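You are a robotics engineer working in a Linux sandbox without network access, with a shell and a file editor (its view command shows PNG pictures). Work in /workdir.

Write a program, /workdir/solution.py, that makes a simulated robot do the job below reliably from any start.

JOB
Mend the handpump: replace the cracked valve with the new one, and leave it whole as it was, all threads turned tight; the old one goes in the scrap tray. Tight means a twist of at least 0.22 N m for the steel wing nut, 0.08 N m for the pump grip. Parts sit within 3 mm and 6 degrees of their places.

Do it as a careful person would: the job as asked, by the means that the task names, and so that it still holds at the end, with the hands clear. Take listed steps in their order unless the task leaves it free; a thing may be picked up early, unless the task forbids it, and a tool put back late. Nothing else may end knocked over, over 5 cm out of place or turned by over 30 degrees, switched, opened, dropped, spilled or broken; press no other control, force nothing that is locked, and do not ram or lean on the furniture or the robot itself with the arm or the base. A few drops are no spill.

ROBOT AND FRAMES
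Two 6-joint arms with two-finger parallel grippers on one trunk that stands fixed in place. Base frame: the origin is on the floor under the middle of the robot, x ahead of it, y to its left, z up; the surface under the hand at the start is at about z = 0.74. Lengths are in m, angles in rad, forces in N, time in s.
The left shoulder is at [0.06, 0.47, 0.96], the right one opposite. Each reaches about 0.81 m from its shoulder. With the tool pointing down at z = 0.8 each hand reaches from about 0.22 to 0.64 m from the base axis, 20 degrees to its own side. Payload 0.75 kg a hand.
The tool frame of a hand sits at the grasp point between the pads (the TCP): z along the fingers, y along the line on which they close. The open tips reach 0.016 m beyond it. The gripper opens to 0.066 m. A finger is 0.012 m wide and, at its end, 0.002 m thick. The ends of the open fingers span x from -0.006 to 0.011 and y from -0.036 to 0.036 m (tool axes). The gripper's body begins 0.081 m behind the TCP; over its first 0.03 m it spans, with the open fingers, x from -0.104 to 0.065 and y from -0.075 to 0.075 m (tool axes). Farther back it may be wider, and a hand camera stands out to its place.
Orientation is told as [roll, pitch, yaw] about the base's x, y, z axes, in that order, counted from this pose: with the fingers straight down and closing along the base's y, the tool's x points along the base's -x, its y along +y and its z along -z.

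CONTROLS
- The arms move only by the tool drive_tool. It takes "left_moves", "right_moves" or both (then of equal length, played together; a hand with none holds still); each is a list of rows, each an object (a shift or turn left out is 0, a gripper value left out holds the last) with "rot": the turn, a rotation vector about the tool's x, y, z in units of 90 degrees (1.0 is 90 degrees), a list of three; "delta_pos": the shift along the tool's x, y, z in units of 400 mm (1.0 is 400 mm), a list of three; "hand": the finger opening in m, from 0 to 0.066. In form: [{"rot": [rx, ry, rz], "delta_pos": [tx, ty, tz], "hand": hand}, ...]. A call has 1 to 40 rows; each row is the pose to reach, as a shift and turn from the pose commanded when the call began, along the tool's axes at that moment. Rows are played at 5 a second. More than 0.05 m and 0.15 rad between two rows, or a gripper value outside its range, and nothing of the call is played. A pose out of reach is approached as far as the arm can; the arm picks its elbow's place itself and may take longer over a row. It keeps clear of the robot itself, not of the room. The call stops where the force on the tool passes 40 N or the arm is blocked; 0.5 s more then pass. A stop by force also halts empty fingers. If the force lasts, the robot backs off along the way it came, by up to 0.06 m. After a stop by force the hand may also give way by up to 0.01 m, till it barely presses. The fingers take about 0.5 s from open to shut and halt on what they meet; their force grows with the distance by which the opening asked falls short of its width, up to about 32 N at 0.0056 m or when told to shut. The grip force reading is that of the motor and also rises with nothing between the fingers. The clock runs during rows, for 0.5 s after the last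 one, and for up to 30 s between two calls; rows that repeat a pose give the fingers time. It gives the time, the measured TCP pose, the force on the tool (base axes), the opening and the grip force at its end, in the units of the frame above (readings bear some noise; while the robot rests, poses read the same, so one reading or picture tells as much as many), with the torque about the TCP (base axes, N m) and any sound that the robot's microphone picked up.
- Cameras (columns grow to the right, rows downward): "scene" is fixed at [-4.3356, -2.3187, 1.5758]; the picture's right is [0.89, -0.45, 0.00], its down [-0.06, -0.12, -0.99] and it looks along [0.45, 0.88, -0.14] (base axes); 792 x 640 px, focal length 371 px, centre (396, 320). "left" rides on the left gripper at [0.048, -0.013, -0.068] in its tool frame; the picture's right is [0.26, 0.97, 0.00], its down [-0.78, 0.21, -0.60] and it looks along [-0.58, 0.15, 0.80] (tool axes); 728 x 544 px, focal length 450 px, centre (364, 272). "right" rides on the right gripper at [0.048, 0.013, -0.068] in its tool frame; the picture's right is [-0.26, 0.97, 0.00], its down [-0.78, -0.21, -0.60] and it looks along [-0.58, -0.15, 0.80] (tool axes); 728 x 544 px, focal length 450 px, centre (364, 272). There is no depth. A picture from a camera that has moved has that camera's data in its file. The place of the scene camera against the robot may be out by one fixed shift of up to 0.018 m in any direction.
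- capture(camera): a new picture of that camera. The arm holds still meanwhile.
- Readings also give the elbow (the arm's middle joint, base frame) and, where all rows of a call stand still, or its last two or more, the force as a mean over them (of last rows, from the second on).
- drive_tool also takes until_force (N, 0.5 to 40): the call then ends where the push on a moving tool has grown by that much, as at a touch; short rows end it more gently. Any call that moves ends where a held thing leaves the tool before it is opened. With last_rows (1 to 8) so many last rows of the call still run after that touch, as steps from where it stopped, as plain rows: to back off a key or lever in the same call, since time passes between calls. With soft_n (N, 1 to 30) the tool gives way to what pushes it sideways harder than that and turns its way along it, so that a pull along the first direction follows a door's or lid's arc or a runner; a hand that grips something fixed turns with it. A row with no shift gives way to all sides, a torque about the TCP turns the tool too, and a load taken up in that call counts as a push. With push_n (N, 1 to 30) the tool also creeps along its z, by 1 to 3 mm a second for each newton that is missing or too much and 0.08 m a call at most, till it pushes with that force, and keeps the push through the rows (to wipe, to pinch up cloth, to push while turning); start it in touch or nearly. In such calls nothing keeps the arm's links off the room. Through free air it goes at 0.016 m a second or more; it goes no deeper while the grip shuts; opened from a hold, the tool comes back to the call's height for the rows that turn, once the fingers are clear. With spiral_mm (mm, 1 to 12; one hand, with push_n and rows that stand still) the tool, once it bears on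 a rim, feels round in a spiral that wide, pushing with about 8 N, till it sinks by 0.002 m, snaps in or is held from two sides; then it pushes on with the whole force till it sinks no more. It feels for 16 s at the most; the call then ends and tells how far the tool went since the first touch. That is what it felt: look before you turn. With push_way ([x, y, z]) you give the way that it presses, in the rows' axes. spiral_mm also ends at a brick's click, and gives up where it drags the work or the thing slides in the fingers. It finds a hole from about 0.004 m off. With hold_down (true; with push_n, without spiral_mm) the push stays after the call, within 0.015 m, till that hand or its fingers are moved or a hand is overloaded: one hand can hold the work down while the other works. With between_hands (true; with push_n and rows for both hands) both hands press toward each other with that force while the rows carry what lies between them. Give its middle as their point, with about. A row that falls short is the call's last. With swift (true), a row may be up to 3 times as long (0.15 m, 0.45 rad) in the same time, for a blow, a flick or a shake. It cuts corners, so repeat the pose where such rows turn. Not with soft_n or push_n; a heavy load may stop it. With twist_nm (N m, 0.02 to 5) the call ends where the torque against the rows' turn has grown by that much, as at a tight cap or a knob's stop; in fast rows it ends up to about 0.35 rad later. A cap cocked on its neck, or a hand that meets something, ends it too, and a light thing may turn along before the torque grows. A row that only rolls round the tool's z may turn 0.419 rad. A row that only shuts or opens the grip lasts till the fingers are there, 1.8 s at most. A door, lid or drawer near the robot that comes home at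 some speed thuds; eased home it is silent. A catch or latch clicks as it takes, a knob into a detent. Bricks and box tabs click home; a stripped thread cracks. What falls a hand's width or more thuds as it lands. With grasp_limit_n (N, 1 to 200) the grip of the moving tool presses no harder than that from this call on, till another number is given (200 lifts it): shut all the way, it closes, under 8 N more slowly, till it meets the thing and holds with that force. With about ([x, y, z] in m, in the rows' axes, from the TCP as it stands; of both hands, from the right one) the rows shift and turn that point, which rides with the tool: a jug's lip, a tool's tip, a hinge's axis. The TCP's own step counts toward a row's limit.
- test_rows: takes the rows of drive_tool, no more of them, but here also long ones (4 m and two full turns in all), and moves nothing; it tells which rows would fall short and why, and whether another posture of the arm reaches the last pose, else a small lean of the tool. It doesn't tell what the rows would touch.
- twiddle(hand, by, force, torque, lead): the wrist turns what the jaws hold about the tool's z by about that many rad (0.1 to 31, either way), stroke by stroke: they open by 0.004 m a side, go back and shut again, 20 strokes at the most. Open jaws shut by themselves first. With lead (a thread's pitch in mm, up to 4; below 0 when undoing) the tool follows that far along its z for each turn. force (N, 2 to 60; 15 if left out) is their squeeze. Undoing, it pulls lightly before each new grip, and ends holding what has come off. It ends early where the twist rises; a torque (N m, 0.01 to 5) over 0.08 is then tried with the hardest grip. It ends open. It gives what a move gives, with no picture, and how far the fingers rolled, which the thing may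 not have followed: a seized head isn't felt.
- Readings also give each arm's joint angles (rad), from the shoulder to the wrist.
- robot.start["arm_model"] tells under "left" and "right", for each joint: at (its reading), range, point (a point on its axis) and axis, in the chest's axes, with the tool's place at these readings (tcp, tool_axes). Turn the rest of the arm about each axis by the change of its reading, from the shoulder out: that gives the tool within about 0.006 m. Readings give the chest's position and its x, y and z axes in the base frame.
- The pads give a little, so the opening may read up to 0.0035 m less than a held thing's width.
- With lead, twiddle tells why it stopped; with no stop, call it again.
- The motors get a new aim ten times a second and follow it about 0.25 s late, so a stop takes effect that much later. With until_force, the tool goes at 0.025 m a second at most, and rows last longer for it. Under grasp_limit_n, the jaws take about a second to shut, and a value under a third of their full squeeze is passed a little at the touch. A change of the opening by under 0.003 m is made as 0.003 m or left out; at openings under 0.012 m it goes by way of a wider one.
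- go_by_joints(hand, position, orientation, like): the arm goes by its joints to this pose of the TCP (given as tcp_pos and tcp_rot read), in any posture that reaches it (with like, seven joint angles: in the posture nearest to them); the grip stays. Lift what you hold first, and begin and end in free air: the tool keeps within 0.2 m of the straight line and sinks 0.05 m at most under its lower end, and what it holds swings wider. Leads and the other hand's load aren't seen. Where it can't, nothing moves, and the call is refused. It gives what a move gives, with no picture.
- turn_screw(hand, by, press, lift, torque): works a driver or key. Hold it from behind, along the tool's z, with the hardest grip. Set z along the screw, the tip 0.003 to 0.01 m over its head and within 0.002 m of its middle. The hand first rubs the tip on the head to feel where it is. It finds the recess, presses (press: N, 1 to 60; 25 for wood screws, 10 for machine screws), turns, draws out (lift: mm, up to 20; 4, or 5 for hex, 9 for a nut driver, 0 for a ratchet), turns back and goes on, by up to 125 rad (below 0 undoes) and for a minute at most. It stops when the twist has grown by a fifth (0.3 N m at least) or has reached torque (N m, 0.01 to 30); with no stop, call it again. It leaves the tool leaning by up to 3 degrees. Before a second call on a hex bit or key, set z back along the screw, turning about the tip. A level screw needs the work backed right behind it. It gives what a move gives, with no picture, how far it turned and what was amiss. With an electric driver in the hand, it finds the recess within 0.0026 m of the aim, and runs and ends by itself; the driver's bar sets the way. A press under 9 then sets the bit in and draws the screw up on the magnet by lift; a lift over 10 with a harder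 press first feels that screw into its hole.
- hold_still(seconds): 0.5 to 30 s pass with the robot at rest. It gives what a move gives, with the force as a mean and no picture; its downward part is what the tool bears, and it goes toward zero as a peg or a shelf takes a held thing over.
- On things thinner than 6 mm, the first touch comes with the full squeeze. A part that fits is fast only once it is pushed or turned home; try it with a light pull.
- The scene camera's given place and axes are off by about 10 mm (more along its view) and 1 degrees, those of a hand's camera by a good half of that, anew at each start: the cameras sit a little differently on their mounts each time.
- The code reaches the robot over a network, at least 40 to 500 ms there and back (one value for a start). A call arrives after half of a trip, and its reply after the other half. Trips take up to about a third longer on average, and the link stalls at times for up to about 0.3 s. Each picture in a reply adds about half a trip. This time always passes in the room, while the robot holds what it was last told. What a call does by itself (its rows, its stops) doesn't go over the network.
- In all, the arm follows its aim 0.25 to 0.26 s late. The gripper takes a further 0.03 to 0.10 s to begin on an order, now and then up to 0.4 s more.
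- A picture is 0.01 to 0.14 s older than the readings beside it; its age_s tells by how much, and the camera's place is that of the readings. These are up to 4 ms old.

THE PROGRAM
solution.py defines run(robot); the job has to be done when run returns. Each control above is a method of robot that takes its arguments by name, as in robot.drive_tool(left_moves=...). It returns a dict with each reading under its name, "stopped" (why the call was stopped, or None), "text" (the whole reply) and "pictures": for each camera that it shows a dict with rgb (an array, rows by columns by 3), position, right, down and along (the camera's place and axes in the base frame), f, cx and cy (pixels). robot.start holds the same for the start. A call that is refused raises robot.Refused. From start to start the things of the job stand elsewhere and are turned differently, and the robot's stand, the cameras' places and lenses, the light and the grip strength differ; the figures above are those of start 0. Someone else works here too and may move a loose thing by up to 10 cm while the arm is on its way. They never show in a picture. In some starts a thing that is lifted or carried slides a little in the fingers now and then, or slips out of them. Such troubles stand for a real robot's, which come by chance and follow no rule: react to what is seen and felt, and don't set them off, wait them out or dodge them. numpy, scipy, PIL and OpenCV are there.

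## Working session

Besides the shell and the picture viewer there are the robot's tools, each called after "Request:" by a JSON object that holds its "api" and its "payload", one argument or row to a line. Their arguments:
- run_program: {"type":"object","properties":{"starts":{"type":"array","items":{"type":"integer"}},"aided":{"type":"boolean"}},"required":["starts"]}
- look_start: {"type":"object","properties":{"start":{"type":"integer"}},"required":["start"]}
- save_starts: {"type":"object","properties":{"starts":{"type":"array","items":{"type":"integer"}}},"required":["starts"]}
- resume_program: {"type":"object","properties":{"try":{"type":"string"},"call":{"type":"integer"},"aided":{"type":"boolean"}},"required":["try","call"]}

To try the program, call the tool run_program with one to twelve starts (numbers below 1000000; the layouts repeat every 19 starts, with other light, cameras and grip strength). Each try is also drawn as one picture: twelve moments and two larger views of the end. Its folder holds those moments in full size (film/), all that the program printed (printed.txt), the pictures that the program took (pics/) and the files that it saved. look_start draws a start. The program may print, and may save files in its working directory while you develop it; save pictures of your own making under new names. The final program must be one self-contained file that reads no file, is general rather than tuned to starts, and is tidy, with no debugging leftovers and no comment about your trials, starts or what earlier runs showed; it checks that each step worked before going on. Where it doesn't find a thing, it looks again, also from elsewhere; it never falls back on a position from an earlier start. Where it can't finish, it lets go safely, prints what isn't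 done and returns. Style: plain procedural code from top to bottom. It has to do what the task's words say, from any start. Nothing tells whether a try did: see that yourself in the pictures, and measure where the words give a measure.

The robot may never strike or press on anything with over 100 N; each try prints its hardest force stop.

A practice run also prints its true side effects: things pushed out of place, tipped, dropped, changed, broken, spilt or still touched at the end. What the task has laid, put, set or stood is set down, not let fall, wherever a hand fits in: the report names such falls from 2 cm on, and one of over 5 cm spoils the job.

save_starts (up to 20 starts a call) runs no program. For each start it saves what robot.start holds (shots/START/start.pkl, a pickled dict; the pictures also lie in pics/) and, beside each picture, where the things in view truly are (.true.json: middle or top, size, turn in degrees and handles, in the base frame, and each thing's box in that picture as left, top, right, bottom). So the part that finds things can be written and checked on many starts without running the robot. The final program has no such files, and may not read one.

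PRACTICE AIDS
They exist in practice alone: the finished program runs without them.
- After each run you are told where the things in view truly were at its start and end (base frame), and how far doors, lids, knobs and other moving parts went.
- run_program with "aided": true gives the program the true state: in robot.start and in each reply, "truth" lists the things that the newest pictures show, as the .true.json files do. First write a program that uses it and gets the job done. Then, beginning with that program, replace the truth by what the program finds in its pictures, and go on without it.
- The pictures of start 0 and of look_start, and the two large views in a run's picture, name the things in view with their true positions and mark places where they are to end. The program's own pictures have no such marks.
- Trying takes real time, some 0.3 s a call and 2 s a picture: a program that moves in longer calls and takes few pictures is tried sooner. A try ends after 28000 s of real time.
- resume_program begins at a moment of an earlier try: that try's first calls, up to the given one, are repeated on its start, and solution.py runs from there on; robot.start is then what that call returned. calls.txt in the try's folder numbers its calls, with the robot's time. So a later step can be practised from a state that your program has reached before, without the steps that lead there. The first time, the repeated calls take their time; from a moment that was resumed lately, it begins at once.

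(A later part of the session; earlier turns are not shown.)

```bash
cd /workdir; ls; ls dev; wc -l dev/p*.py dev/dev_hooks.py solution.py; ls runs | tail -20
```

```text
__pycache__
dev
pics
runs
shots
solution.py
start0
v
ba.py
ba0.npy
ba0.py
bench.py
body0.py
dev_hooks.py
e1.py
e2.py
e3.py
fin.py
fing0.py
fing1.py
inhand.py
kerr.py
kerr2.py
kin0.py
lib0.py
lint.py
m1.py
m2.py
m3.py
m4.py
m5.py
m6.py
m7.py
m8.py
m9.py
mk.sh
model0.py
old
p00_head.py
p10_math.py
p20_solids.py
p25_parts.py
p30_fit.py
p40_arm.py
p45_paths.py
p50_calib.py
p60_things.py
p65_carry.py
p70_nuts.py
p72_stack.py
p75_job.py
pump1.pkl
pump1.py
pump2.pkl
pump2.py
pump3.pkl
pump3.py
rect0.py
s.py
sub.py
vis.py
x0.py
x1.py
x2.py
x3.py
x4.py
x5.py
x6.py
x7.py
x8.py
x9.py
     7 dev/p00_head.py
    66 dev/p10_math.py
   173 dev/p20_solids.py
   102 dev/p25_parts.py
   192 dev/p30_fit.py
   236 dev/p40_arm.py
   192 dev/p45_paths.py
   216 dev/p50_calib.py
   134 dev/p60_things.py
   187 dev/p65_carry.py
   162 dev/p70_nuts.py
   256 dev/p72_stack.py
   205 dev/p75_job.py
    45 dev/pump1.py
    13 dev/pump2.py
    47 dev/pump3.py
    54 dev/dev_hooks.py
  2183 solution.py
  4470 total
025_start4
025_start5
025_start6
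026_start0
026_start1
026_start12
026_start16
026_start2
026_start3
026_start4
026_start5
026_start6
026_start8
027_start2
028_start3
029_start2
030_start3
031_start2
032_start3
033_start0
```

```bash
cd /workdir/dev; cat p00_head.py p10_math.py p20_solids.py p25_parts.py
```

```text
import heapq

import cv2
import numpy as np
from scipy.optimize import least_squares
from scipy.spatial.transform import Rotation

# ---------------------------------------------------------------- poses

UP = np.array([0.0, 0.0, 1.0])
FINGERS_DOWN = np.diag([-1.0, 1.0, -1.0])


def turn(vector):
    return cv2.Rodrigues(np.array(vector, float))[0]


def turn_vector(matrix):
    return Rotation.from_matrix(matrix).as_rotvec()


def pose(place=(0, 0, 0), axes=None):
    out = np.eye(4)
    out[:3, 3] = place
    if axes is not None:
        out[:3, :3] = axes
    return out


def inverse(frame):
    return pose(-frame[:3, :3].T @ frame[:3, 3], frame[:3, :3].T)


def apply(frame, points):
    return np.asarray(points, float) @ frame[:3, :3].T + frame[:3, 3]


def about(pivot, vector, shift=(0, 0, 0)):
    """The motion that turns round a pivot and then shifts."""
    axes = turn(vector)
    pivot = np.asarray(pivot, float)
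    return pose(pivot - axes @ pivot + shift, axes)


def unit(vector):
    vector = np.asarray(vector, float)
    return vector / np.maximum(np.linalg.norm(vector, axis=-1, keepdims=True), 1e-12)


def wrap(angle, period=2 * np.pi):
    return (angle + period / 2) % period - period / 2


def heading(vector):
    return np.arctan2(vector[1], vector[0])


def spun(angle, place=(0, 0, 0)):
    return pose(place, turn([0, 0, angle]))


def above(frame, height):
    return pose(height * UP) @ frame


def yaw_of(frame):
    return heading(frame[:3, 0])


def tilt_of(frame):
    return np.arccos(np.clip(frame[2, 2], -1, 1))


# ---------------------------------------------------------------- shapes and how they look

TINTS = {  # (blue minus red, green excess), both as shares of the brightness
    "blue": (0.30, 0.0), "wood": (-0.27, 0.02), "board": (-0.27, 0.02), "steel": (0.0, 0.0), "chrome": (0.0, 0.0),
    "white": (-0.08, 0.0), "brass": (-0.36, 0.08), "red": (-0.45, -0.17),
    "leather": (-0.34, -0.03), "black": (-0.03, 0.0), "room": (-0.10, 0.02),
}
STUFFS = list(TINTS)
TINT_TABLE = np.array(list(TINTS.values()))
CLEAR_TINT = 0.14  # stuffs that differ by less are told apart by their brightness
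HIDES, OUTLINE, CREASES = 0, 1, 2  # which of a solid's edges are looked for in pictures


def frustum(low, high, stuff, frame=None, edges=OUTLINE):
    """The convex solid between two level outlines (anticlockwise, corner for corner)."""
    low, high = np.array(low, float), np.array(high, float)
    low_next, high_next = np.roll(low, -1, axis=0), np.roll(high, -1, axis=0)
    out = unit(np.cross(low_next - low, high - low))
    return dict(normals=np.vstack([out, UP, -UP]), offsets=np.r_[(out * low).sum(1), high[0, 2], -low[0, 2]],
                starts=np.vstack([low, high, low]), ends=np.vstack([low_next, high_next, high]),
                stuff=STUFFS.index(stuff), frame=np.eye(4) if frame is None else frame, edges=edges)


def prism(outline, low, high, stuff, frame=None, edges=OUTLINE):
    return frustum([(x, y, low) for x, y in outline], [(x, y, high) for x, y in outline], stuff, frame, edges)


def block(low, high, stuff, frame=None, edges=OUTLINE):
    outline = [(low[0], low[1]), (high[0], low[1]), (high[0], high[1]), (low[0], high[1])]
    return prism(outline, low[2], high[2], stuff, frame, edges)


def drum(start, end, radius, stuff, bore=0.0, edges=OUTLINE):
    """A cylinder, or a tube, between two points."""
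    start, end = np.array(start, float), np.array(end, float)
    z = unit(end - start)
    x = unit(np.cross([0.0, 1.0, 0.0] if abs(z[1]) < 0.9 else [1.0, 0.0, 0.0], z))
    return dict(radius=radius, bore=bore, length=np.linalg.norm(end - start), stuff=STUFFS.index(stuff),
                frame=pose(start, np.c_[x, np.cross(z, x), z]), edges=edges)


def post(y, low, high, radius, stuff, bore=0.0, edges=OUTLINE):
    return drum((0, y, low), (0, y, high), radius, stuff, bore, edges)


def rounded(corners, radii):
    """An outline with its corners rounded off."""
    corners = np.array(corners, float)
    out = []
    for i, (corner, radius) in enumerate(zip(corners, np.broadcast_to(radii, len(corners)))):
        back, on = unit(corners[i - 1] - corner), unit(corners[(i + 1) % len(corners)] - corner)
        half = np.arccos(back @ on) / 2
        centre = corner + unit(back + on) * radius / np.sin(half)
        first = heading(corner + back * radius / np.tan(half) - centre)
        for angle in first + np.linspace(0, np.pi - 2 * half, 4):
            out.append(centre + radius * np.array([np.cos(angle), np.sin(angle)]))
    return out


def moved(solids, frame, edges=CREASES):
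    """The same solids in another place."""
    return [dict(solid, frame=frame @ solid["frame"], edges=min(solid["edges"], edges)) for solid in solids]


def span_in_circle(origin, rays, radius):
    a = np.maximum(rays[:, 0] ** 2 + rays[:, 1] ** 2, 1e-12)
    b = rays[:, :2] @ origin[:2]
    root = b * b - a * (origin[:2] @ origin[:2] - radius ** 2)
    half = np.sqrt(np.maximum(root, 0))
    return np.where(root > 0, (-b - half) / a, np.inf), np.where(root > 0, (-b + half) / a, -np.inf)


def cast(solids, eye, rays):
    """For each ray from the eye: how far it goes, and which solid stops it (-1 for none)."""
    depth, index = np.full(len(rays), np.inf), np.full(len(rays), -1)
    for i, solid in enumerate(solids):
        origin = apply(inverse(solid["frame"]), eye)
        local = rays @ solid["frame"][:3, :3]
        if "radius" in solid:
            along = np.where(np.abs(local[:, 2]) < 1e-9, 1e-9, local[:, 2])
            one, two = -origin[2] / along, (solid["length"] - origin[2]) / along
            enter, leave = span_in_circle(origin, local, solid["radius"])
            enter, leave = np.maximum(enter, np.minimum(one, two)), np.minimum(leave, np.maximum(one, two))
            if solid["bore"]:
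                hole_in, hole_out = span_in_circle(origin, local, solid["bore"])
                enter = np.where((hole_in <= enter) & (enter < hole_out), hole_out, enter)
        else:
            rate = local @ solid["normals"].T
            reach = (solid["offsets"] - solid["normals"] @ origin) / np.where(np.abs(rate) < 1e-9, 1e-9, rate)
            enter = np.where(rate < 0, reach, -np.inf).max(1)
            leave = np.where(rate < 0, np.inf, reach).min(1)
        hit = (enter < leave) & (enter > 0) & (enter < depth)
        depth[hit], index[hit] = enter[hit], i
    return depth, index


def facing(solids, index, points):
    """The normals at points that lie on the solids given by index."""
    normals = np.zeros_like(points)
    for i in np.unique(index[index >= 0]):
        solid, here = solids[i], index == i
        local = apply(inverse(solid["frame"]), points[here])
        if "radius" in solid:
            on_end = np.minimum(local[:, 2:], solid["length"] - local[:, 2:]) < 1e-6
            local = np.where(on_end, np.sign(local[:, 2:] - 1e-5) * UP, unit(local * [1, 1, 0]))
        else:
            local = solid["normals"][(local @ solid["normals"].T - solid["offsets"]).argmax(1)]
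        normals[here] = local @ solid["frame"][:3, :3].T
    return normals


def outline_points(solid, eye, pitch):
    """Points along a solid's edges and contours as seen from the eye, with their directions."""
    origin = apply(inverse(solid["frame"]), eye)
    points, tangents = [], []
    if "radius" in solid:
        starts, ends = [], []
        for radius in (solid["radius"], solid["bore"]):
            if radius:
                angle = np.linspace(0, 2 * np.pi, max(12, int(2 * np.pi * radius / pitch)), endpoint=False)
                ring = np.c_[np.cos(angle), np.sin(angle), 0 * angle]
                for z in (0.0, solid["length"]):
                    points.append(radius * ring + z * UP)
                    tangents.append(np.cross(UP, ring))
        away = np.hypot(origin[0], origin[1])
        if away > solid["radius"]:
            for angle in heading(origin) + np.array([-1, 1]) * np.arccos(solid["radius"] / away):
                starts.append(solid["radius"] * np.array([np.cos(angle), np.sin(angle), 0]))
                ends.append(starts[-1] + solid["length"] * UP)
    else:
        starts, ends = solid["starts"], solid["ends"]
    for start, end in zip(starts, ends):
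        count = max(1, int(np.linalg.norm(end - start) / pitch))
        points.append(start + (np.arange(count)[:, None] + 0.5) / count * (end - start))
        tangents.append(np.tile(unit(end - start), (count, 1)))
    return apply(solid["frame"], np.vstack(points)), np.vstack(tangents) @ solid["frame"][:3, :3].T


def skin(solids, pitch=0.006):
    """Points all over the solids."""
    points = []
    for solid in solids:
        if "radius" in solid:
            angle = np.linspace(0, 2 * np.pi, 6 + int(2 * np.pi * solid["radius"] / pitch), endpoint=False)
            low = solid["radius"] * np.c_[np.cos(angle), np.sin(angle), 0 * angle]
            high = low + solid["length"] * UP
        else:
            starts, ends = np.split(solid["starts"], 3), np.split(solid["ends"], 3)
            counts = 1 + (np.linalg.norm(ends[0] - starts[0], axis=1) / pitch).astype(int)
            low, high = (np.vstack([np.linspace(a, b, n, endpoint=False) for a, b, n in zip(starts[i], ends[i], counts)])
                         for i in (0, 1))
        middle = high.mean(0)
        layers = [np.linspace(low, high, 2 + int(np.linalg.norm(high[0] - low[0]) / pitch)),
                  np.linspace(middle + 0 * high, high, 1 + int(np.linalg.norm(high - middle, axis=1).min() / pitch),
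                              endpoint=False)]
        points.append(apply(solid["frame"], np.vstack([layer.reshape(-1, 3) for layer in layers])))
    return np.vstack(points)


def distance_to(solids, points):
    """About how far the nearest of the points is from the solids (below zero inside one)."""
    least = 1.0
    for solid in solids if len(points) else []:
        local = apply(inverse(solid["frame"]), points)
        if "radius" in solid:
            away = np.maximum(np.hypot(local[:, 0], local[:, 1]) - solid["radius"],
                              np.maximum(-local[:, 2], local[:, 2] - solid["length"]))
        else:
            away = (solid["normals"] @ local.T - solid["offsets"][:, None]).max(0)
        least = min(least, away.min())
    return least


# ---------------------------------------------------------------- the parts
# The pump's frame: origin on the bench under the barrel, z up, the spout towards -x.

BENCH_HEIGHT = 0.74
ROD_Y = 0.06
ROD_TOP = 0.174
COVER_TOP = 0.162
SEAT_FLOOR, SEAT_RIM = 0.035, 0.045
BENCH = [block((-1.5, -1.5, -0.02), (1.5, 1.5, 0), "wood", edges=HIDES)]
FLANGE = np.array([(0.0475, 0), (0.0156, 0.0776), (-0.0156, 0.0776), (-0.0475, 0), (-0.0156, -0.0776), (0.0156, -0.0776)])
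BASE = [
    block((-0.0593, -0.0994, 0), (0.0593, 0.0994, 0.0157), "board"),
    block((-0.0105, -0.1214, 0), (0.0105, 0.1214, 0.0045), "steel"),
    prism(rounded(FLANGE, [0.0457, 0.0104, 0.0104] * 2), 0.0168, 0.0339, "blue"),
    prism(rounded(FLANGE - 0.0011 * unit(FLANGE), [0.0457, 0.0104, 0.0104] * 2), 0.0157, SEAT_FLOOR, "blue"),
    drum((0.03, 0, 0.025), (0.095, 0, 0.025), 0.008, "brass", edges=HIDES),
    post(0, SEAT_FLOOR, SEAT_RIM, 0.024, "brass", bore=0.021, edges=CREASES),
    post(0, SEAT_FLOOR, SEAT_RIM - 0.0002, 0.0212, "black", bore=0.0208, edges=HIDES),  # its inner wall lies in shade
    post(0, SEAT_FLOOR, SEAT_FLOOR + 0.0002, 0.0118, "black"),
    post(ROD_Y, SEAT_FLOOR, ROD_TOP, 0.0037, "steel"),
    post(-ROD_Y, SEAT_FLOOR, ROD_TOP, 0.0037, "steel"),
]
BARREL = [post(0, SEAT_FLOOR, 0.125, 0.0292, "white")]
HEAD = [
    post(0, 0.1179, 0.1532, 0.0337, "blue"),
    post(ROD_Y, 0.129, 0.1532, 0.0107, "blue"),
    post(-ROD_Y, 0.129, 0.1532, 0.0107, "blue"),
    block((-0.0053, -ROD_Y, 0.1292), (0.0053, ROD_Y, 0.1532), "blue"),
]
SPOUT = [drum((-0.0621, 0, 0.139), (-0.03, 0, 0.139), 0.00875, "blue"),
         drum((-0.0621, 0, 0.139), (-0.074, 0, 0.1272), 0.00875, "blue")]
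COVER = [
    block((-0.0217, -0.074, 0.1532), (0.0217, 0.074, COVER_TOP), "blue"),
    prism([(0.0336, -0.013), (0.0336, 0.013), (0.0217, 0.026), (-0.0217, 0.026), (-0.0336, 0.013),
           (-0.0336, -0.013), (-0.0217, -0.026), (0.0217, -0.026)], 0.1532, COVER_TOP, "blue"),
    post(0, COVER_TOP, 0.174, 0.0107, "brass"),
    post(ROD_Y, 0.161, COVER_TOP + 0.0001, 0.0053, "black"),
    post(-ROD_Y, 0.161, COVER_TOP + 0.0001, 0.0053, "black"),
]
PLUNGER = [
    post(0, COVER_TOP, 0.2, 0.0046, "steel"),
    post(0, 0.192, 0.21, 0.0087, "brass"),
    drum((-0.0421, 0, 0.214), (0.0421, 0, 0.214), 0.0109, "red"),
]

# The loose parts have their origin in the middle of their underside. A nut's wings lie along y.
WING_PLANE = pose(axes=np.array([[0.0, 0, 1], [1, 0, 0], [0, 1, 0]]))
WING = np.array([(0.007, 0.0011), (0.019, 0.0051), (0.0213, 0.0175), (0.0191, 0.0206), (0.0111, 0.02), (0.0069, 0.0105)])
NUT = [post(0, 0, 0.0115, 0.0089, "chrome", edges=CREASES), post(0, 0.011, 0.0116, 0.0043, "black"),
       prism(WING, -0.002, 0.002, "chrome", WING_PLANE, CREASES),
       prism(WING[::-1] * [-1, 1], -0.002, 0.002, "chrome", WING_PLANE, CREASES)]
STEM = post(0, 0.0056, 0.0218, 0.0069, "brass", edges=CREASES)
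OLD_VALVE = [post(0, 0, 0.0036, 0.0203, "black"), post(0, 0.0048, 0.0056, 0.0119, "brass"), STEM]
NEW_VALVE = [post(0, 0, 0.0036, 0.0203, "leather"), post(0, 0.0036, 0.0056, 0.0119, "brass"), STEM]
CAGE = [post(0, 0, 0.005, 0.0195, "brass", edges=HIDES), post(0, 0.005, 0.009, 0.024, "brass"),
        post(0, 0.009, 0.025, 0.02, "brass", edges=HIDES), post(0, 0.025, 0.0272, 0.024, "brass"),
        post(0, 0.0272, 0.029, 0.0222, "brass", edges=CREASES)]
RIM = np.array([(0.065, -0.042), (0.065, 0.042), (0.058, 0.049), (-0.058, 0.049),
                (-0.065, 0.042), (-0.065, -0.042), (-0.058, -0.049), (0.058, -0.049)])
TRAY_FLOOR = 0.004
TRAY = [prism(0.97 * RIM, 0, TRAY_FLOOR, "steel", edges=HIDES)] + [  # the outside of its walls mirrors the bench
    wall for a, b in zip(RIM, np.roll(RIM, -1, axis=0))
    for wall in (prism([a, b, 0.96 * b, 0.96 * a], TRAY_FLOOR, 0.029, "steel"),
                 prism([1.005 * a, 1.005 * b, 0.97 * b, 0.97 * a], 0, 0.0285, "wood", edges=HIDES))]

SHAPES = {"base": BASE, "barrel": BARREL + HEAD + SPOUT, "cover": COVER, "grip": PLUNGER, "left nut": NUT, "right nut": NUT,
          "cage": CAGE, "old valve": OLD_VALVE, "new valve": NEW_VALVE, "tray": TRAY}
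NUTS = ("left nut", "right nut")
STACKED = ("barrel", "cover", "grip")
HOMES = {name: np.array(place, float) for name, place in {  # where the parts sit in the whole pump
    "base": (0, 0, 0), "barrel": (0, 0, 0), "cover": (0, 0, 0), "grip": (0, 0, 0),
    "left nut": (0, ROD_Y, COVER_TOP), "right nut": (0, -ROD_Y, COVER_TOP),
    "old valve": (0, 0, SEAT_FLOOR), "new valve": (0, 0, SEAT_FLOOR), "cage": (0, 0, 0.04)}.items()}
NUT_GRIP = dict(height=0.0035, opening=0.03, width=0.0163)  # the fingertips' height, and the gap before and after
VALVE_GRIP = dict(height=0.01, opening=0.028, width=0.0126)
GRIPS = {"left nut": NUT_GRIP, "right nut": NUT_GRIP, "old valve": VALVE_GRIP, "new valve": VALVE_GRIP,
         "cage": dict(height=0.016, opening=0.062, width=0.047)}

FINGER_END = 0.0165
TIPS = np.array([0.003, 0.0, FINGER_END])


def finger_piece(gap, side, near, far, edges=OUTLINE):
    """The stretch of a finger between two distances from its end, in the tool's frame."""
    def section(back):
        xs = (-0.0019 - 0.36 * back, 0.008 + 0.199 * back)
        ys = sorted([side * (gap / 2 + 0.1 * back), side * (gap / 2 + 0.0017 + 0.448 * back)])
        return [(xs[i], ys[j], FINGER_END - back) for i, j in ((0, 0), (1, 0), (1, 1), (0, 1))]

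    return frustum(section(far), section(near), "black", edges=edges)


def fingers(gap):
    """Both fingers as the hand's camera sees them."""
    solids = []
    for side in (-1, 1):
        solids += [finger_piece(gap, side, 0.0, 0.052), finger_piece(gap, side, 0.052, 0.09, edges=HIDES),
                   drum((0.015, side * (gap / 2 + 0.005), -0.056), (0.015, side * (gap / 2 + 0.032), -0.056),
                        0.019, "black", edges=HIDES)]
    return solids
```

```bash
cd /workdir/dev; cat p30_fit.py p40_arm.py
```

```text
# ---------------------------------------------------------------- fitting shapes to a picture

def prepare(picture):
    """A picture with the layers that the edge search works on."""
    rgb = np.asarray(picture["rgb"], np.float32)
    soft = cv2.GaussianBlur(rgb, (0, 0), 1.0)
    total = soft.sum(2) + 24
    tint = np.dstack([(soft[..., 2] - soft[..., 0]) / total,
                      (soft[..., 1] - (soft[..., 0] + soft[..., 2]) / 2) / total, np.log(total)])
    return dict(rgb=cv2.GaussianBlur(rgb, (0, 0), 0.6), tint=tint, f=float(picture["f"]),
                centre=np.array([picture["cx"], picture["cy"]], float) - 0.5,
                size=np.array(rgb.shape[1::-1]))


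def project(view, camera, points):
    local = apply(inverse(camera), points)
    return view["centre"] + view["f"] * local[..., :2] / np.maximum(local[..., 2:], 1e-4)


def rays_through(view, camera, pixels):
    pixels = np.asarray(pixels, float).reshape(-1, 2)
    return unit(np.c_[(pixels - view["centre"]) / view["f"], np.ones(len(pixels))]) @ camera[:3, :3].T


def stuff_along(solids, eye, rays):
    """The stuff that each ray meets first, with its distance and its solid."""
    depth, index = cast(solids, eye, rays)
    return np.array([solid["stuff"] for solid in solids] + [STUFFS.index("room")])[index], depth, index


def visible_edges(view, solids, camera, spacing):
    """Edge points in view that part two stuffs, or two faces of one, with the stuff on either side."""
    eye = camera[:3, 3]
    shown = [solid for solid in solids if solid["edges"]]
    found = [outline_points(solid, eye, spacing * max(np.linalg.norm(solid["frame"][:3, 3] - eye), 0.05) / view["f"])
             for solid in shown]
    points, tangents = np.vstack([f[0] for f in found]), np.vstack([f[1] for f in found])
    creased = np.repeat([solid["edges"] == CREASES for solid in shown], [len(f[0]) for f in found])
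    pixels = project(view, camera, points)
    normals = unit(project(view, camera, points + 1e-4 * tangents) - pixels)[:, ::-1] * [1, -1]
    keep = ((pixels > 4) & (pixels < view["size"] - 5)).all(1) & ((points - eye) @ camera[:3, 2] > 0.02)
    keep[keep] = cast(solids, eye, unit(points[keep] - eye))[0] > np.linalg.norm(points[keep] - eye, axis=1) - 0.0008
    points, pixels, normals, creased = points[keep], pixels[keep], normals[keep], creased[keep]
    rays = rays_through(view, camera, np.vstack([pixels + step * normals for step in (-2.5, -0.6, 0.6, 2.5)]))
    stuffs, depth, index = stuff_along(solids, eye, rays)
    stuffs, faces = stuffs.reshape(4, -1), facing(solids, index, eye + np.minimum(depth, 9)[:, None] * rays).reshape(4, -1, 3)
    alike = (faces[1:] * faces[:-1]).sum(2)
    creased &= (alike[0] > 0.7) & (alike[1] < 0.5) & (alike[2] > 0.7)
    keep = (stuffs[0] == stuffs[1]) & (stuffs[2] == stuffs[3]) & ((stuffs[1] != stuffs[2]) | creased)
    chrome = stuffs[1:3] == STUFFS.index("chrome")
    mirroring = chrome & (faces[1:3, :, 2] < 0.3)  # upright chrome takes on the colour of what lies round it
    keep &= ~mirroring.any(0) | (chrome & ~mirroring).any(0)
    return points[keep], pixels[keep], normals[keep], stuffs[1, keep], stuffs[2, keep]


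def profiles(layer, pixels, normals, steps):
    """A layer's values across each edge point, averaged a little along the edge."""
    total = 0
    for aside in (-1.5, 0.0, 1.5):
        spots = (pixels + aside * normals[:, ::-1] * [1, -1])[:, None] + steps[None, :, None] * normals[:, None]
        total = total + cv2.remap(layer, spots.astype(np.float32), None, cv2.INTER_LINEAR,
                                  borderMode=cv2.BORDER_REPLICATE)
    return total / 3


def search_edges(view, pixels, normals, before, after, reach):
    """How far along its normal each edge lies in the picture, and how clear it is (0 to 1)."""
    steps = np.arange(-reach - 2, reach + 2.1, 1.0)
    tint = profiles(view["tint"], pixels, normals, steps)
    change = tint[:, 4:] - tint[:, :-4]
    wanted = TINT_TABLE[after] - TINT_TABLE[before]
    size = np.linalg.norm(wanted, axis=1, keepdims=True)
    by_tint = (change[..., :2] * unit(wanted)[:, None]).sum(2) / np.maximum(0.6 * size, 0.05)
    by_light = np.abs(change[..., 2]) / 0.35
    score = np.where(size > CLEAR_TINT, by_tint, 0.6 * by_light + 0.5 * np.clip(by_tint, -1, 1) * (size > 0.04))
    darker = 1.0 * (before == STUFFS.index("black")) - (after == STUFFS.index("black"))
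    score = np.where(darker[:, None] != 0, darker[:, None] * change[..., 2] / 0.6, score)
    peak = np.ones(score.shape, bool)
    peak[:, 1:-1] = (score[:, 1:-1] >= score[:, :-2]) & (score[:, 1:-1] >= score[:, 2:])
    rank = np.minimum(score, 1.0) * peak * (1 - 0.5 * np.abs(steps[2:-2]) / (reach + 1))
    best = rank.argmax(1)
    offset, clear = steps[2:-2][best], np.clip(score[np.arange(len(best)), best], 0, 1)
    fine = np.arange(-3.0, 3.1, 0.5)
    colour = profiles(view["rgb"], pixels + offset[:, None] * normals, normals, fine)
    slope = ((colour[:, 2:] - colour[:, :-2]) ** 2).sum(2) ** 2 + 1e-6
    offset = offset + (slope * fine[1:-1]).sum(1) / slope.sum(1)
    return offset, np.where(clear > 0.25, clear, 0.0)


def fit(view, solids, camera, pivot, spread, reaches=(10, 5, 3), behind=(), spacing=5.0):
    """Move the solids till their edges lie on the picture's.

    The solids and the camera are given in one frame. The solids may turn round the pivot and
    shift, by about `spread` (three turns, three shifts); those in `behind` stay where they are.
    Returns the motion, the share of edge points that match, their number and the covariance.
    """
    pivot = np.asarray(pivot, float)
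    prior = 1 / np.asarray(spread, float) ** 2
    state, share, count, information = np.zeros(6), 0.0, 0, np.diag(prior)
    fixed = moved(behind, np.eye(4), edges=HIDES)
    for reach in reaches:
        motion = about(pivot, state[:3], state[3:])
        points, pixels, normals, before, after = visible_edges(
            view, moved(solids, motion) + fixed, camera, spacing * (1.6 if reach > 6 else 1.0))
        if len(points) < 8:
            return motion, 0.0, 0, np.diag(1 / prior)
        offset, clear = search_edges(view, pixels, normals, before, after, reach)
        goal = (pixels * normals).sum(1) + offset
        points = apply(inverse(motion), points)
        for width in np.maximum(reach * np.array([1.0, 0.7, 0.5, 0.35, 0.25, 0.2]), 0.7):
            now = apply(about(pivot, state[:3], state[3:]), points)
            local = apply(inverse(camera), now)
            miss = goal - (project(view, camera, now) * normals).sum(1)
            rate = view["f"] / local[:, 2:] * np.c_[normals, -(normals * local[:, :2]).sum(1) / local[:, 2]]
            rate = rate @ camera[:3, :3].T
            jacobian = np.c_[np.cross(now - pivot - state[3:], rate), rate]
            weight = clear / (1 + (miss / width) ** 2) ** 2 / max(width, 1.5) ** 2
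            information = (jacobian.T * weight) @ jacobian + np.diag(prior)
            state = state + np.linalg.solve(information, jacobian.T @ (weight * miss) - prior * state)
        good = (clear > 0) & (np.abs(miss) < 1.5)
        plain = np.linalg.norm(TINT_TABLE[after] - TINT_TABLE[before], axis=1) > CLEAR_TINT
        share, count = np.average(good, weights=np.where(plain, 1.0, 0.5)), int(good.sum())
    return about(pivot, state[:3], state[3:]), share, count, np.linalg.inv(information)


def stuff_map(view, solids, camera, cell):
    """The stuff that the solids show in each square cell of the picture."""
    columns, rows = view["size"] // cell
    grid = np.dstack(np.meshgrid(np.arange(columns), np.arange(rows)))
    rays = rays_through(view, camera, (grid + 0.5) * cell - 0.5)
    return stuff_along(solids, camera[:3, 3], rays)[0].reshape(rows, columns)


def edge_maps(view, usable):
    """For eight directions, how clear an edge across that direction lies near each pixel."""
    light = cv2.GaussianBlur(np.log(view["rgb"] + 12), (0, 0), 0.9)
    dx, dy = cv2.Sobel(light, cv2.CV_32F, 1, 0) / 8, cv2.Sobel(light, cv2.CV_32F, 0, 1) / 8
    xx, xy, yy = (dx * dx).sum(2), (dx * dy).sum(2), (dy * dy).sum(2)
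    strength = np.clip((np.sqrt(np.hypot(xx - yy, 2 * xy)) - 0.012) / 0.03, 0, 1) * usable
    way = np.arctan2(2 * xy, xx - yy) / 2
    maps = np.array([cv2.dilate((strength * np.clip(1.5 - 2.6 * np.abs(wrap(way - k * np.pi / 8, np.pi)), 0, 1))
                                .astype(np.float32), np.ones((4, 4), np.uint8)) for k in range(8)])
    return maps - 0.4 * maps.mean(0)


def way_of(normals):
    return np.round(np.arctan2(normals[:, 1], normals[:, 0]) * 8 / np.pi).astype(int) % 8


def likely_places(view, solids, camera, rests, middle, radius, usable):
    """Poses near the middle, level shifts of the given rests, at which the picture shows the solids' edges."""
    maps, found = edge_maps(view, usable), []
    distance = np.linalg.norm(camera[:3, 3] - [*middle[:2], rests[0][2, 3]])
    patch = min(0.2 * distance, 2 * radius)
    fine = np.linspace(-patch / 2, patch / 2, 2 + int(patch * view["f"] / distance / 3.5))
    shifts = np.c_[np.dstack(np.meshgrid(fine, fine)).reshape(-1, 2), np.zeros(len(fine) ** 2)]
    coarse = patch * np.arange(-np.ceil(radius / patch - 0.5), np.ceil(radius / patch - 0.5) + 1)
    for centre in np.dstack(np.meshgrid(middle[0] + coarse, middle[1] + coarse)).reshape(-1, 2):
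        pixel = project(view, camera, [*centre, rests[0][2, 3]])
        if np.linalg.norm(centre - middle[:2]) > radius + patch / 2 or (pixel < 0).any() or (pixel > view["size"]).any():
            continue
        for rest in rests:
            at = pose([*centre, 0]) @ rest
            points, _, normals, _, _ = visible_edges(view, moved(solids, at) + BENCH, camera, 5.0)
            if len(points) < 20:
                continue
            some = np.linspace(0, len(points) - 1, min(len(points), 70)).astype(int)
            pixels = np.clip(project(view, camera, points[some] + shifts[:, None]) + 1, 0, view["size"] - 1).astype(int)
            scores = maps[way_of(normals[some]), pixels[..., 1], pixels[..., 0]].mean(1)
            found.append((scores.max(), pose(shifts[scores.argmax()]) @ at))
    places = []
    for score, at in sorted(found, key=lambda item: -item[0]):
        if score > 0.2 and all(apart(at, other)[0] > 0.008 or apart(at, other)[1] > 0.5 for _, other in places):
            places.append((score, at))
    note("likely", [(round(float(s), 2), np.round(a[:2, 3], 3)) for s, a in places[:4]])  #dev
    return [at for _, at in places[:4]]


def tint_miss(view, solids, camera, behind):
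    """How far the colours in the picture are from those of the solids, at the worst."""
    pixels = project(view, camera, skin(solids, 0.004))
    pixels = pixels[((pixels > 0) & (pixels < view["size"] - 1)).all(1)]
    stuffs, _, index = stuff_along(solids + behind, camera[:3, 3], rays_through(view, camera, pixels))
    tints = view["tint"][pixels[:, 1].astype(int), pixels[:, 0].astype(int), 0]
    misses = [0.0]
    for stuff in set(stuffs[index < len(solids)]):
        here = (stuffs == stuff) & (index < len(solids))
        if here.mean() > 0.15:
            misses.append(abs(np.median(tints[here]) - TINT_TABLE[stuff, 0]))
    return max(misses)


# ---------------------------------------------------------------- the arms
# Poses of the hands are in the pump's frame. Each arm keeps what turns its readings into such
# poses: the offsets of its joints, the place of its base and the place of its camera on the hand.

UPPER_ARM = np.array([0.05955, 0.0, 0.3])
FOREARM, HAND_LENGTH = 0.3, 0.2
WRIST_TO_TOOL = np.array([[0.0, 0, 1], [0, 1, 0], [-1, 0, 0]])
JOINT_LOW = np.array([-3.0, -1.7, 0.36, -2.95, -1.75, -2.95])
JOINT_HIGH = np.array([3.0, 1.17, 2.95, 2.95, 2.12, 2.95])
OPEN = 0.066
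ABOVE_ALL = 0.25  # the height that a hand keeps till its arm has seen the pump


class Trouble(Exception):
    """A step that could not be done."""


class Slipped(Trouble):
    """A thing is not where it should be, in the fingers or elsewhere; the step can be begun again."""


def given_camera(picture):
    before, _, after = np.linalg.svd(np.array([picture[key] for key in ("right", "down", "along")]).T)
    return pose(picture["position"], before @ after)


def new_arm(robot, side, things):
    left = 1 if side == "left" else -1
    arm = dict(robot=robot, side=side, shoulder=np.array([0.06, 0.47 * left, 0.96]),
               signs=np.array([-left, 1, 1, -left, 1, -left]), offsets=np.zeros(6), base=pose(-BENCH_HEIGHT * UP),
               things=things, sightings=[], barred=[], load=0.0, grip=OPEN, pressing=0, floor=ABOVE_ALL,
               base_doubt=[0.17, 0.1, 0.1] if left > 0 else [0.03, 0.01, 0.01], height_doubt=0.0005 if left > 0 else 0.003)
    read(arm, robot.start)
    arm["mount"] = arm["given_mount"] = inverse(chain(arm, arm["joints"])[0]) @ given_camera(robot.start["pictures"][side])
    anchor(arm)
    return arm


def chain(arm, joints):
    """The tool's pose for these joint angles, with a point on each joint's axis and its direction."""
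    q = joints * arm["signs"]
    upper = turn([0, 0, q[0]]) @ turn([0, q[1], 0])
    fore = upper @ turn([0, q[2] - np.pi / 2, 0]) @ turn([q[3], 0, 0])
    hand = fore @ turn([0, q[4], 0]) @ turn([q[5], 0, 0])
    elbow = arm["shoulder"] + upper @ UPPER_ARM
    wrist = elbow + FOREARM * fore[:, 0]
    points = np.array([arm["shoulder"], arm["shoulder"], elbow, wrist, wrist, wrist])
    axes = np.array([UP, upper[:, 1], upper[:, 1], fore[:, 0], fore[:, 1], hand[:, 0]]) * arm["signs"][:, None]
    return pose(wrist + HAND_LENGTH * hand[:, 0], hand @ WRIST_TO_TOOL), points, axes


def jacobian_of(arm, joints):
    tool, points, axes = chain(arm, joints)
    return np.vstack([np.cross(axes, tool[:3, 3] - points).T, axes.T])


def hand_at(arm, joints=None):
    """Where the hand truly is."""
    return arm["base"] @ chain(arm, (arm["joints"] if joints is None else joints) + arm["offsets"])[0]


def joints_for(arm, hand):
    """The joint readings that put the hand at this pose, or None if it is out of reach."""
    tool = inverse(arm["base"]) @ hand
    wrist = tool[:3, 3] - HAND_LENGTH * tool[:3, 2] - arm["shoulder"]
    reach, upper, bend = np.linalg.norm(wrist), np.linalg.norm(UPPER_ARM), np.arctan2(UPPER_ARM[0], UPPER_ARM[2])
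    if not 0.1 < reach < upper + FOREARM:
        return None
    lift = np.arccos(wrist[2] / reach) - np.arccos((upper ** 2 + reach ** 2 - FOREARM ** 2) / (2 * upper * reach)) - bend
    fold = np.pi - np.arccos((upper ** 2 + FOREARM ** 2 - reach ** 2) / (2 * upper * FOREARM)) + bend
    rest = (turn([0, 0, heading(wrist)]) @ turn([0, lift + fold - np.pi / 2, 0])).T @ tool[:3, :3] @ WRIST_TO_TOOL.T
    joints = np.array([heading(wrist), lift, fold, np.arctan2(rest[1, 0], -rest[2, 0]),
                       np.arccos(np.clip(rest[0, 0], -1, 1)), np.arctan2(rest[0, 1], rest[0, 2])])
    joints = joints * arm["signs"] - arm["offsets"]
    return joints if (joints > JOINT_LOW).all() and (joints < JOINT_HIGH).all() and joints[4] > 0.2 else None


def refined(arm, joints, tool, stiffness):
    """Joint angles near these that agree better with a reading of the tool's pose."""
    now = chain(arm, joints)[0]
    weights = np.array([4.0, 4, 4, 1, 1, 1])
    miss = weights * np.r_[(tool - now)[:3, 3], turn_vector(tool[:3, :3] @ now[:3, :3].T)]
    rates = weights[:, None] * jacobian_of(arm, joints)
    return joints + np.linalg.solve(rates.T @ rates + stiffness * np.eye(6), rates.T @ miss)


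def read(arm, reply):
    """Take in a reply."""
    side = arm["side"]
    axes = Rotation.from_euler("xyz", reply[side + "_tcp_rot"]).as_matrix() @ FINGERS_DOWN
    joints = np.delete(np.array(reply[side + "_joint angles"], float), 2)
    arm["joints"] = refined(arm, joints, pose(reply[side + "_tcp_pos"], axes), 1.0)
    arm["gap"] = reply[side + "_finger_gap"]
    arm["force"] = np.array(reply[side + "_ft_force"], float)
    arm["torque"] = np.array(reply[side + "_wrist_torque"], float)
    arm["reply"] = reply  #dev


def lag_of(arm, joints, way):
    """How far the command must lead the joints, against their weight and their friction."""
    tool, points, axes = chain(arm, joints)
    lever = lambda place: (np.cross(place - points, -UP) * axes).sum(1)
    weight = lever(points[3] + 0.08 * tool[:3, 2]) + arm["load"] * lever(tool[:3, 3])
    weight[1] += 0.4 * lever(points[2])[1]
    friction = np.array([0.3, 0.22 + 0.8 * abs(weight[1]), 0.38, 0.17, 0.12, 0.38])
    return np.radians(way * friction - np.array([0, 2.15, 1.9, 4.0, 4.5, 0]) * weight)


def anchor(arm):
    """Command the pose that the arm is in, so that the commanded pose is known."""
    arm["way"] = np.zeros(6)
    arm["aim"] = np.clip(arm["joints"] + lag_of(arm, arm["joints"], arm["way"]), JOINT_LOW - 0.05, JOINT_HIGH + 0.05)
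    tool = chain(arm, arm["aim"])[0]
    try:
        read(arm, arm["robot"].go_by_joints(
            hand=arm["side"], position=tool[:3, 3].tolist(), like=np.insert(arm["aim"], 2, 0.0).tolist(),
            orientation=Rotation.from_matrix(tool[:3, :3] @ FINGERS_DOWN).as_euler("xyz").tolist()))
    except arm["robot"].Refused:
        note("anchor refused")  #dev
        arm["aim"] = arm["joints"]


def send(arm, aims, grip=None, **options):
    """Play commanded joint angles as rows. Tells whether all of them were played."""
    arm["grip"] = arm["grip"] if grip is None else float(grip)
    steps = [arm["aim"]]
    for aim in aims:
        shift, angle = apart(chain(arm, steps[-1])[0], chain(arm, aim)[0])
        longest = 0.415 if np.array_equal(aim[:5], steps[-1][:5]) else 0.143
        steps += list(np.linspace(steps[-1], aim, 2 + int(max(shift / 0.046, angle / longest)))[1:])
    for first in range(1, len(steps), 40):
        start = inverse(chain(arm, arm["aim"])[0])
        rows = []
        for arm["aim"] in steps[first:first + 40]:
            step = start @ chain(arm, arm["aim"])[0]
            rows.append(dict(delta_pos=(step[:3, 3] / 0.4).tolist(),
                             rot=(turn_vector(step[:3, :3]) / (np.pi / 2)).tolist(), hand=arm["grip"]))
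        reply = arm["robot"].drive_tool(**{arm["side"] + "_moves": rows}, **options)
        read(arm, reply)
        trace(arm, len(rows))  #dev
        stopped = reply["stopped"] or "out of reach" in reply["text"]
        if stopped:
            anchor(arm)
        if held_by(arm) and arm["gap"] < arm["width"] - 0.004:
            count_as_let_go(arm)
            raise Slipped(f"the {arm['side']} hand has lost what it held")
        if stopped:
            return False
    return True


def follow(arm, path, lead=None, start=None):
    """The commands that take the joints along a path. No joint is turned back for a trifle."""
    aims, last = [], arm["joints"] if start is None else start
    for joints in path:
        change = joints - last
        moving = (change * arm["way"] > 0) | (np.abs(change) > 0.0012)
        arm["way"], last = np.where(moving, np.sign(change), arm["way"]), np.where(moving, joints, last)
        aims.append(last + lag_of(arm, last, arm["way"]) + (0 if lead is None else lead))
    return aims


def between(start, end, share):
    return pose(start[:3, 3] + share * (end[:3, 3] - start[:3, 3]),
                turn(share * turn_vector(end[:3, :3] @ start[:3, :3].T)) @ start[:3, :3])


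def apart(one, other):
    """The distance and the angle between two poses."""
    return np.linalg.norm(one[:3, 3] - other[:3, 3]), np.linalg.norm(turn_vector(one[:3, :3] @ other[:3, :3].T))


def reach_for(arm, hand):
    joints = joints_for(arm, hand)
    if joints is None:
        raise Trouble(f"the {arm['side']} arm cannot reach {np.round(hand[:3, 3], 3)}")
    return joints


def eased(count):
    share = np.arange(1, count + 1) / count
    return share - np.sin(2 * np.pi * share) / (4 * np.pi)


def line_to(arm, start, hand, step):
    """Joint angles along a straight line, about a step apart."""
    shift, angle = apart(start, hand)
    count = int(np.ceil(max(shift / step, angle / min(6 * step, 0.08)))) + 1
    return [reach_for(arm, between(start, hand, share)) for share in eased(count)]


def glide(arm, hand, step=0.01, lead=None, start=None):
    """Go in a straight line. Returns the lead that would have made the joints arrive exactly."""
    path = line_to(arm, hand_at(arm) if start is None else start, hand, step)
    if not send(arm, follow(arm, path, lead, None if start is None else reach_for(arm, start))):
        raise Trouble(f"the {arm['side']} hand was stopped on its way")
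    return np.clip(path[-1] - arm["joints"] + (0 if lead is None else lead), -0.02, 0.02)


def home_in(arm, hand, rise):
    """Come down exactly on a pose, each joint from one side only. Returns the lead with which to go on down."""
    goal, lead = reach_for(arm, hand), np.zeros(6)
    back = reach_for(arm, above(hand, rise)) - goal
    start = goal + np.where(back > 0, 1, -1) * np.maximum(np.abs(back), 0.007)
    for _ in range(5):
        aims = follow(arm, rows_between(arm, arm["joints"], start, 0.15) + [start], lead)
        arm["way"] = np.sign(goal - start)
        if not send(arm, aims + follow(arm, [start + share * (goal - start) for share in eased(5)], lead, start)):
            raise Trouble(f"the {arm['side']} hand was stopped on its way")
        miss = apply(hand_at(arm), TIPS) - apply(hand, TIPS)
        note("home in", miss * 1000, np.degrees(lead))  #dev
        if np.hypot(*miss[:2]) < 0.0005 and abs(miss[2]) < 0.001:
            break
        lead = np.clip(lead + goal - arm["joints"], -0.02, 0.02)
    return lead


def set_grip(arm, gap, rows=2, **options):
    return send(arm, [arm["aim"]] * rows, gap, **options)


def tool_axes(azimuth, lean, spin=0.0):
    """Fingers down, then leaning towards the azimuth; at no spin they close across that way."""
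    return turn([0, 0, azimuth]) @ turn([0, -lean, 0]) @ turn([0, 0, spin]) @ FINGERS_DOWN


def tips_at(place, axes):
    """The hand's pose that has the middle of the fingertips at a place."""
    return pose(np.asarray(place) - axes @ TIPS, axes)


def bearing(arm, place):
    """The azimuth from the arm's shoulder to a place."""
    return heading(np.asarray(place)[:2] - apply(arm["base"], arm["shoulder"])[:2])
```

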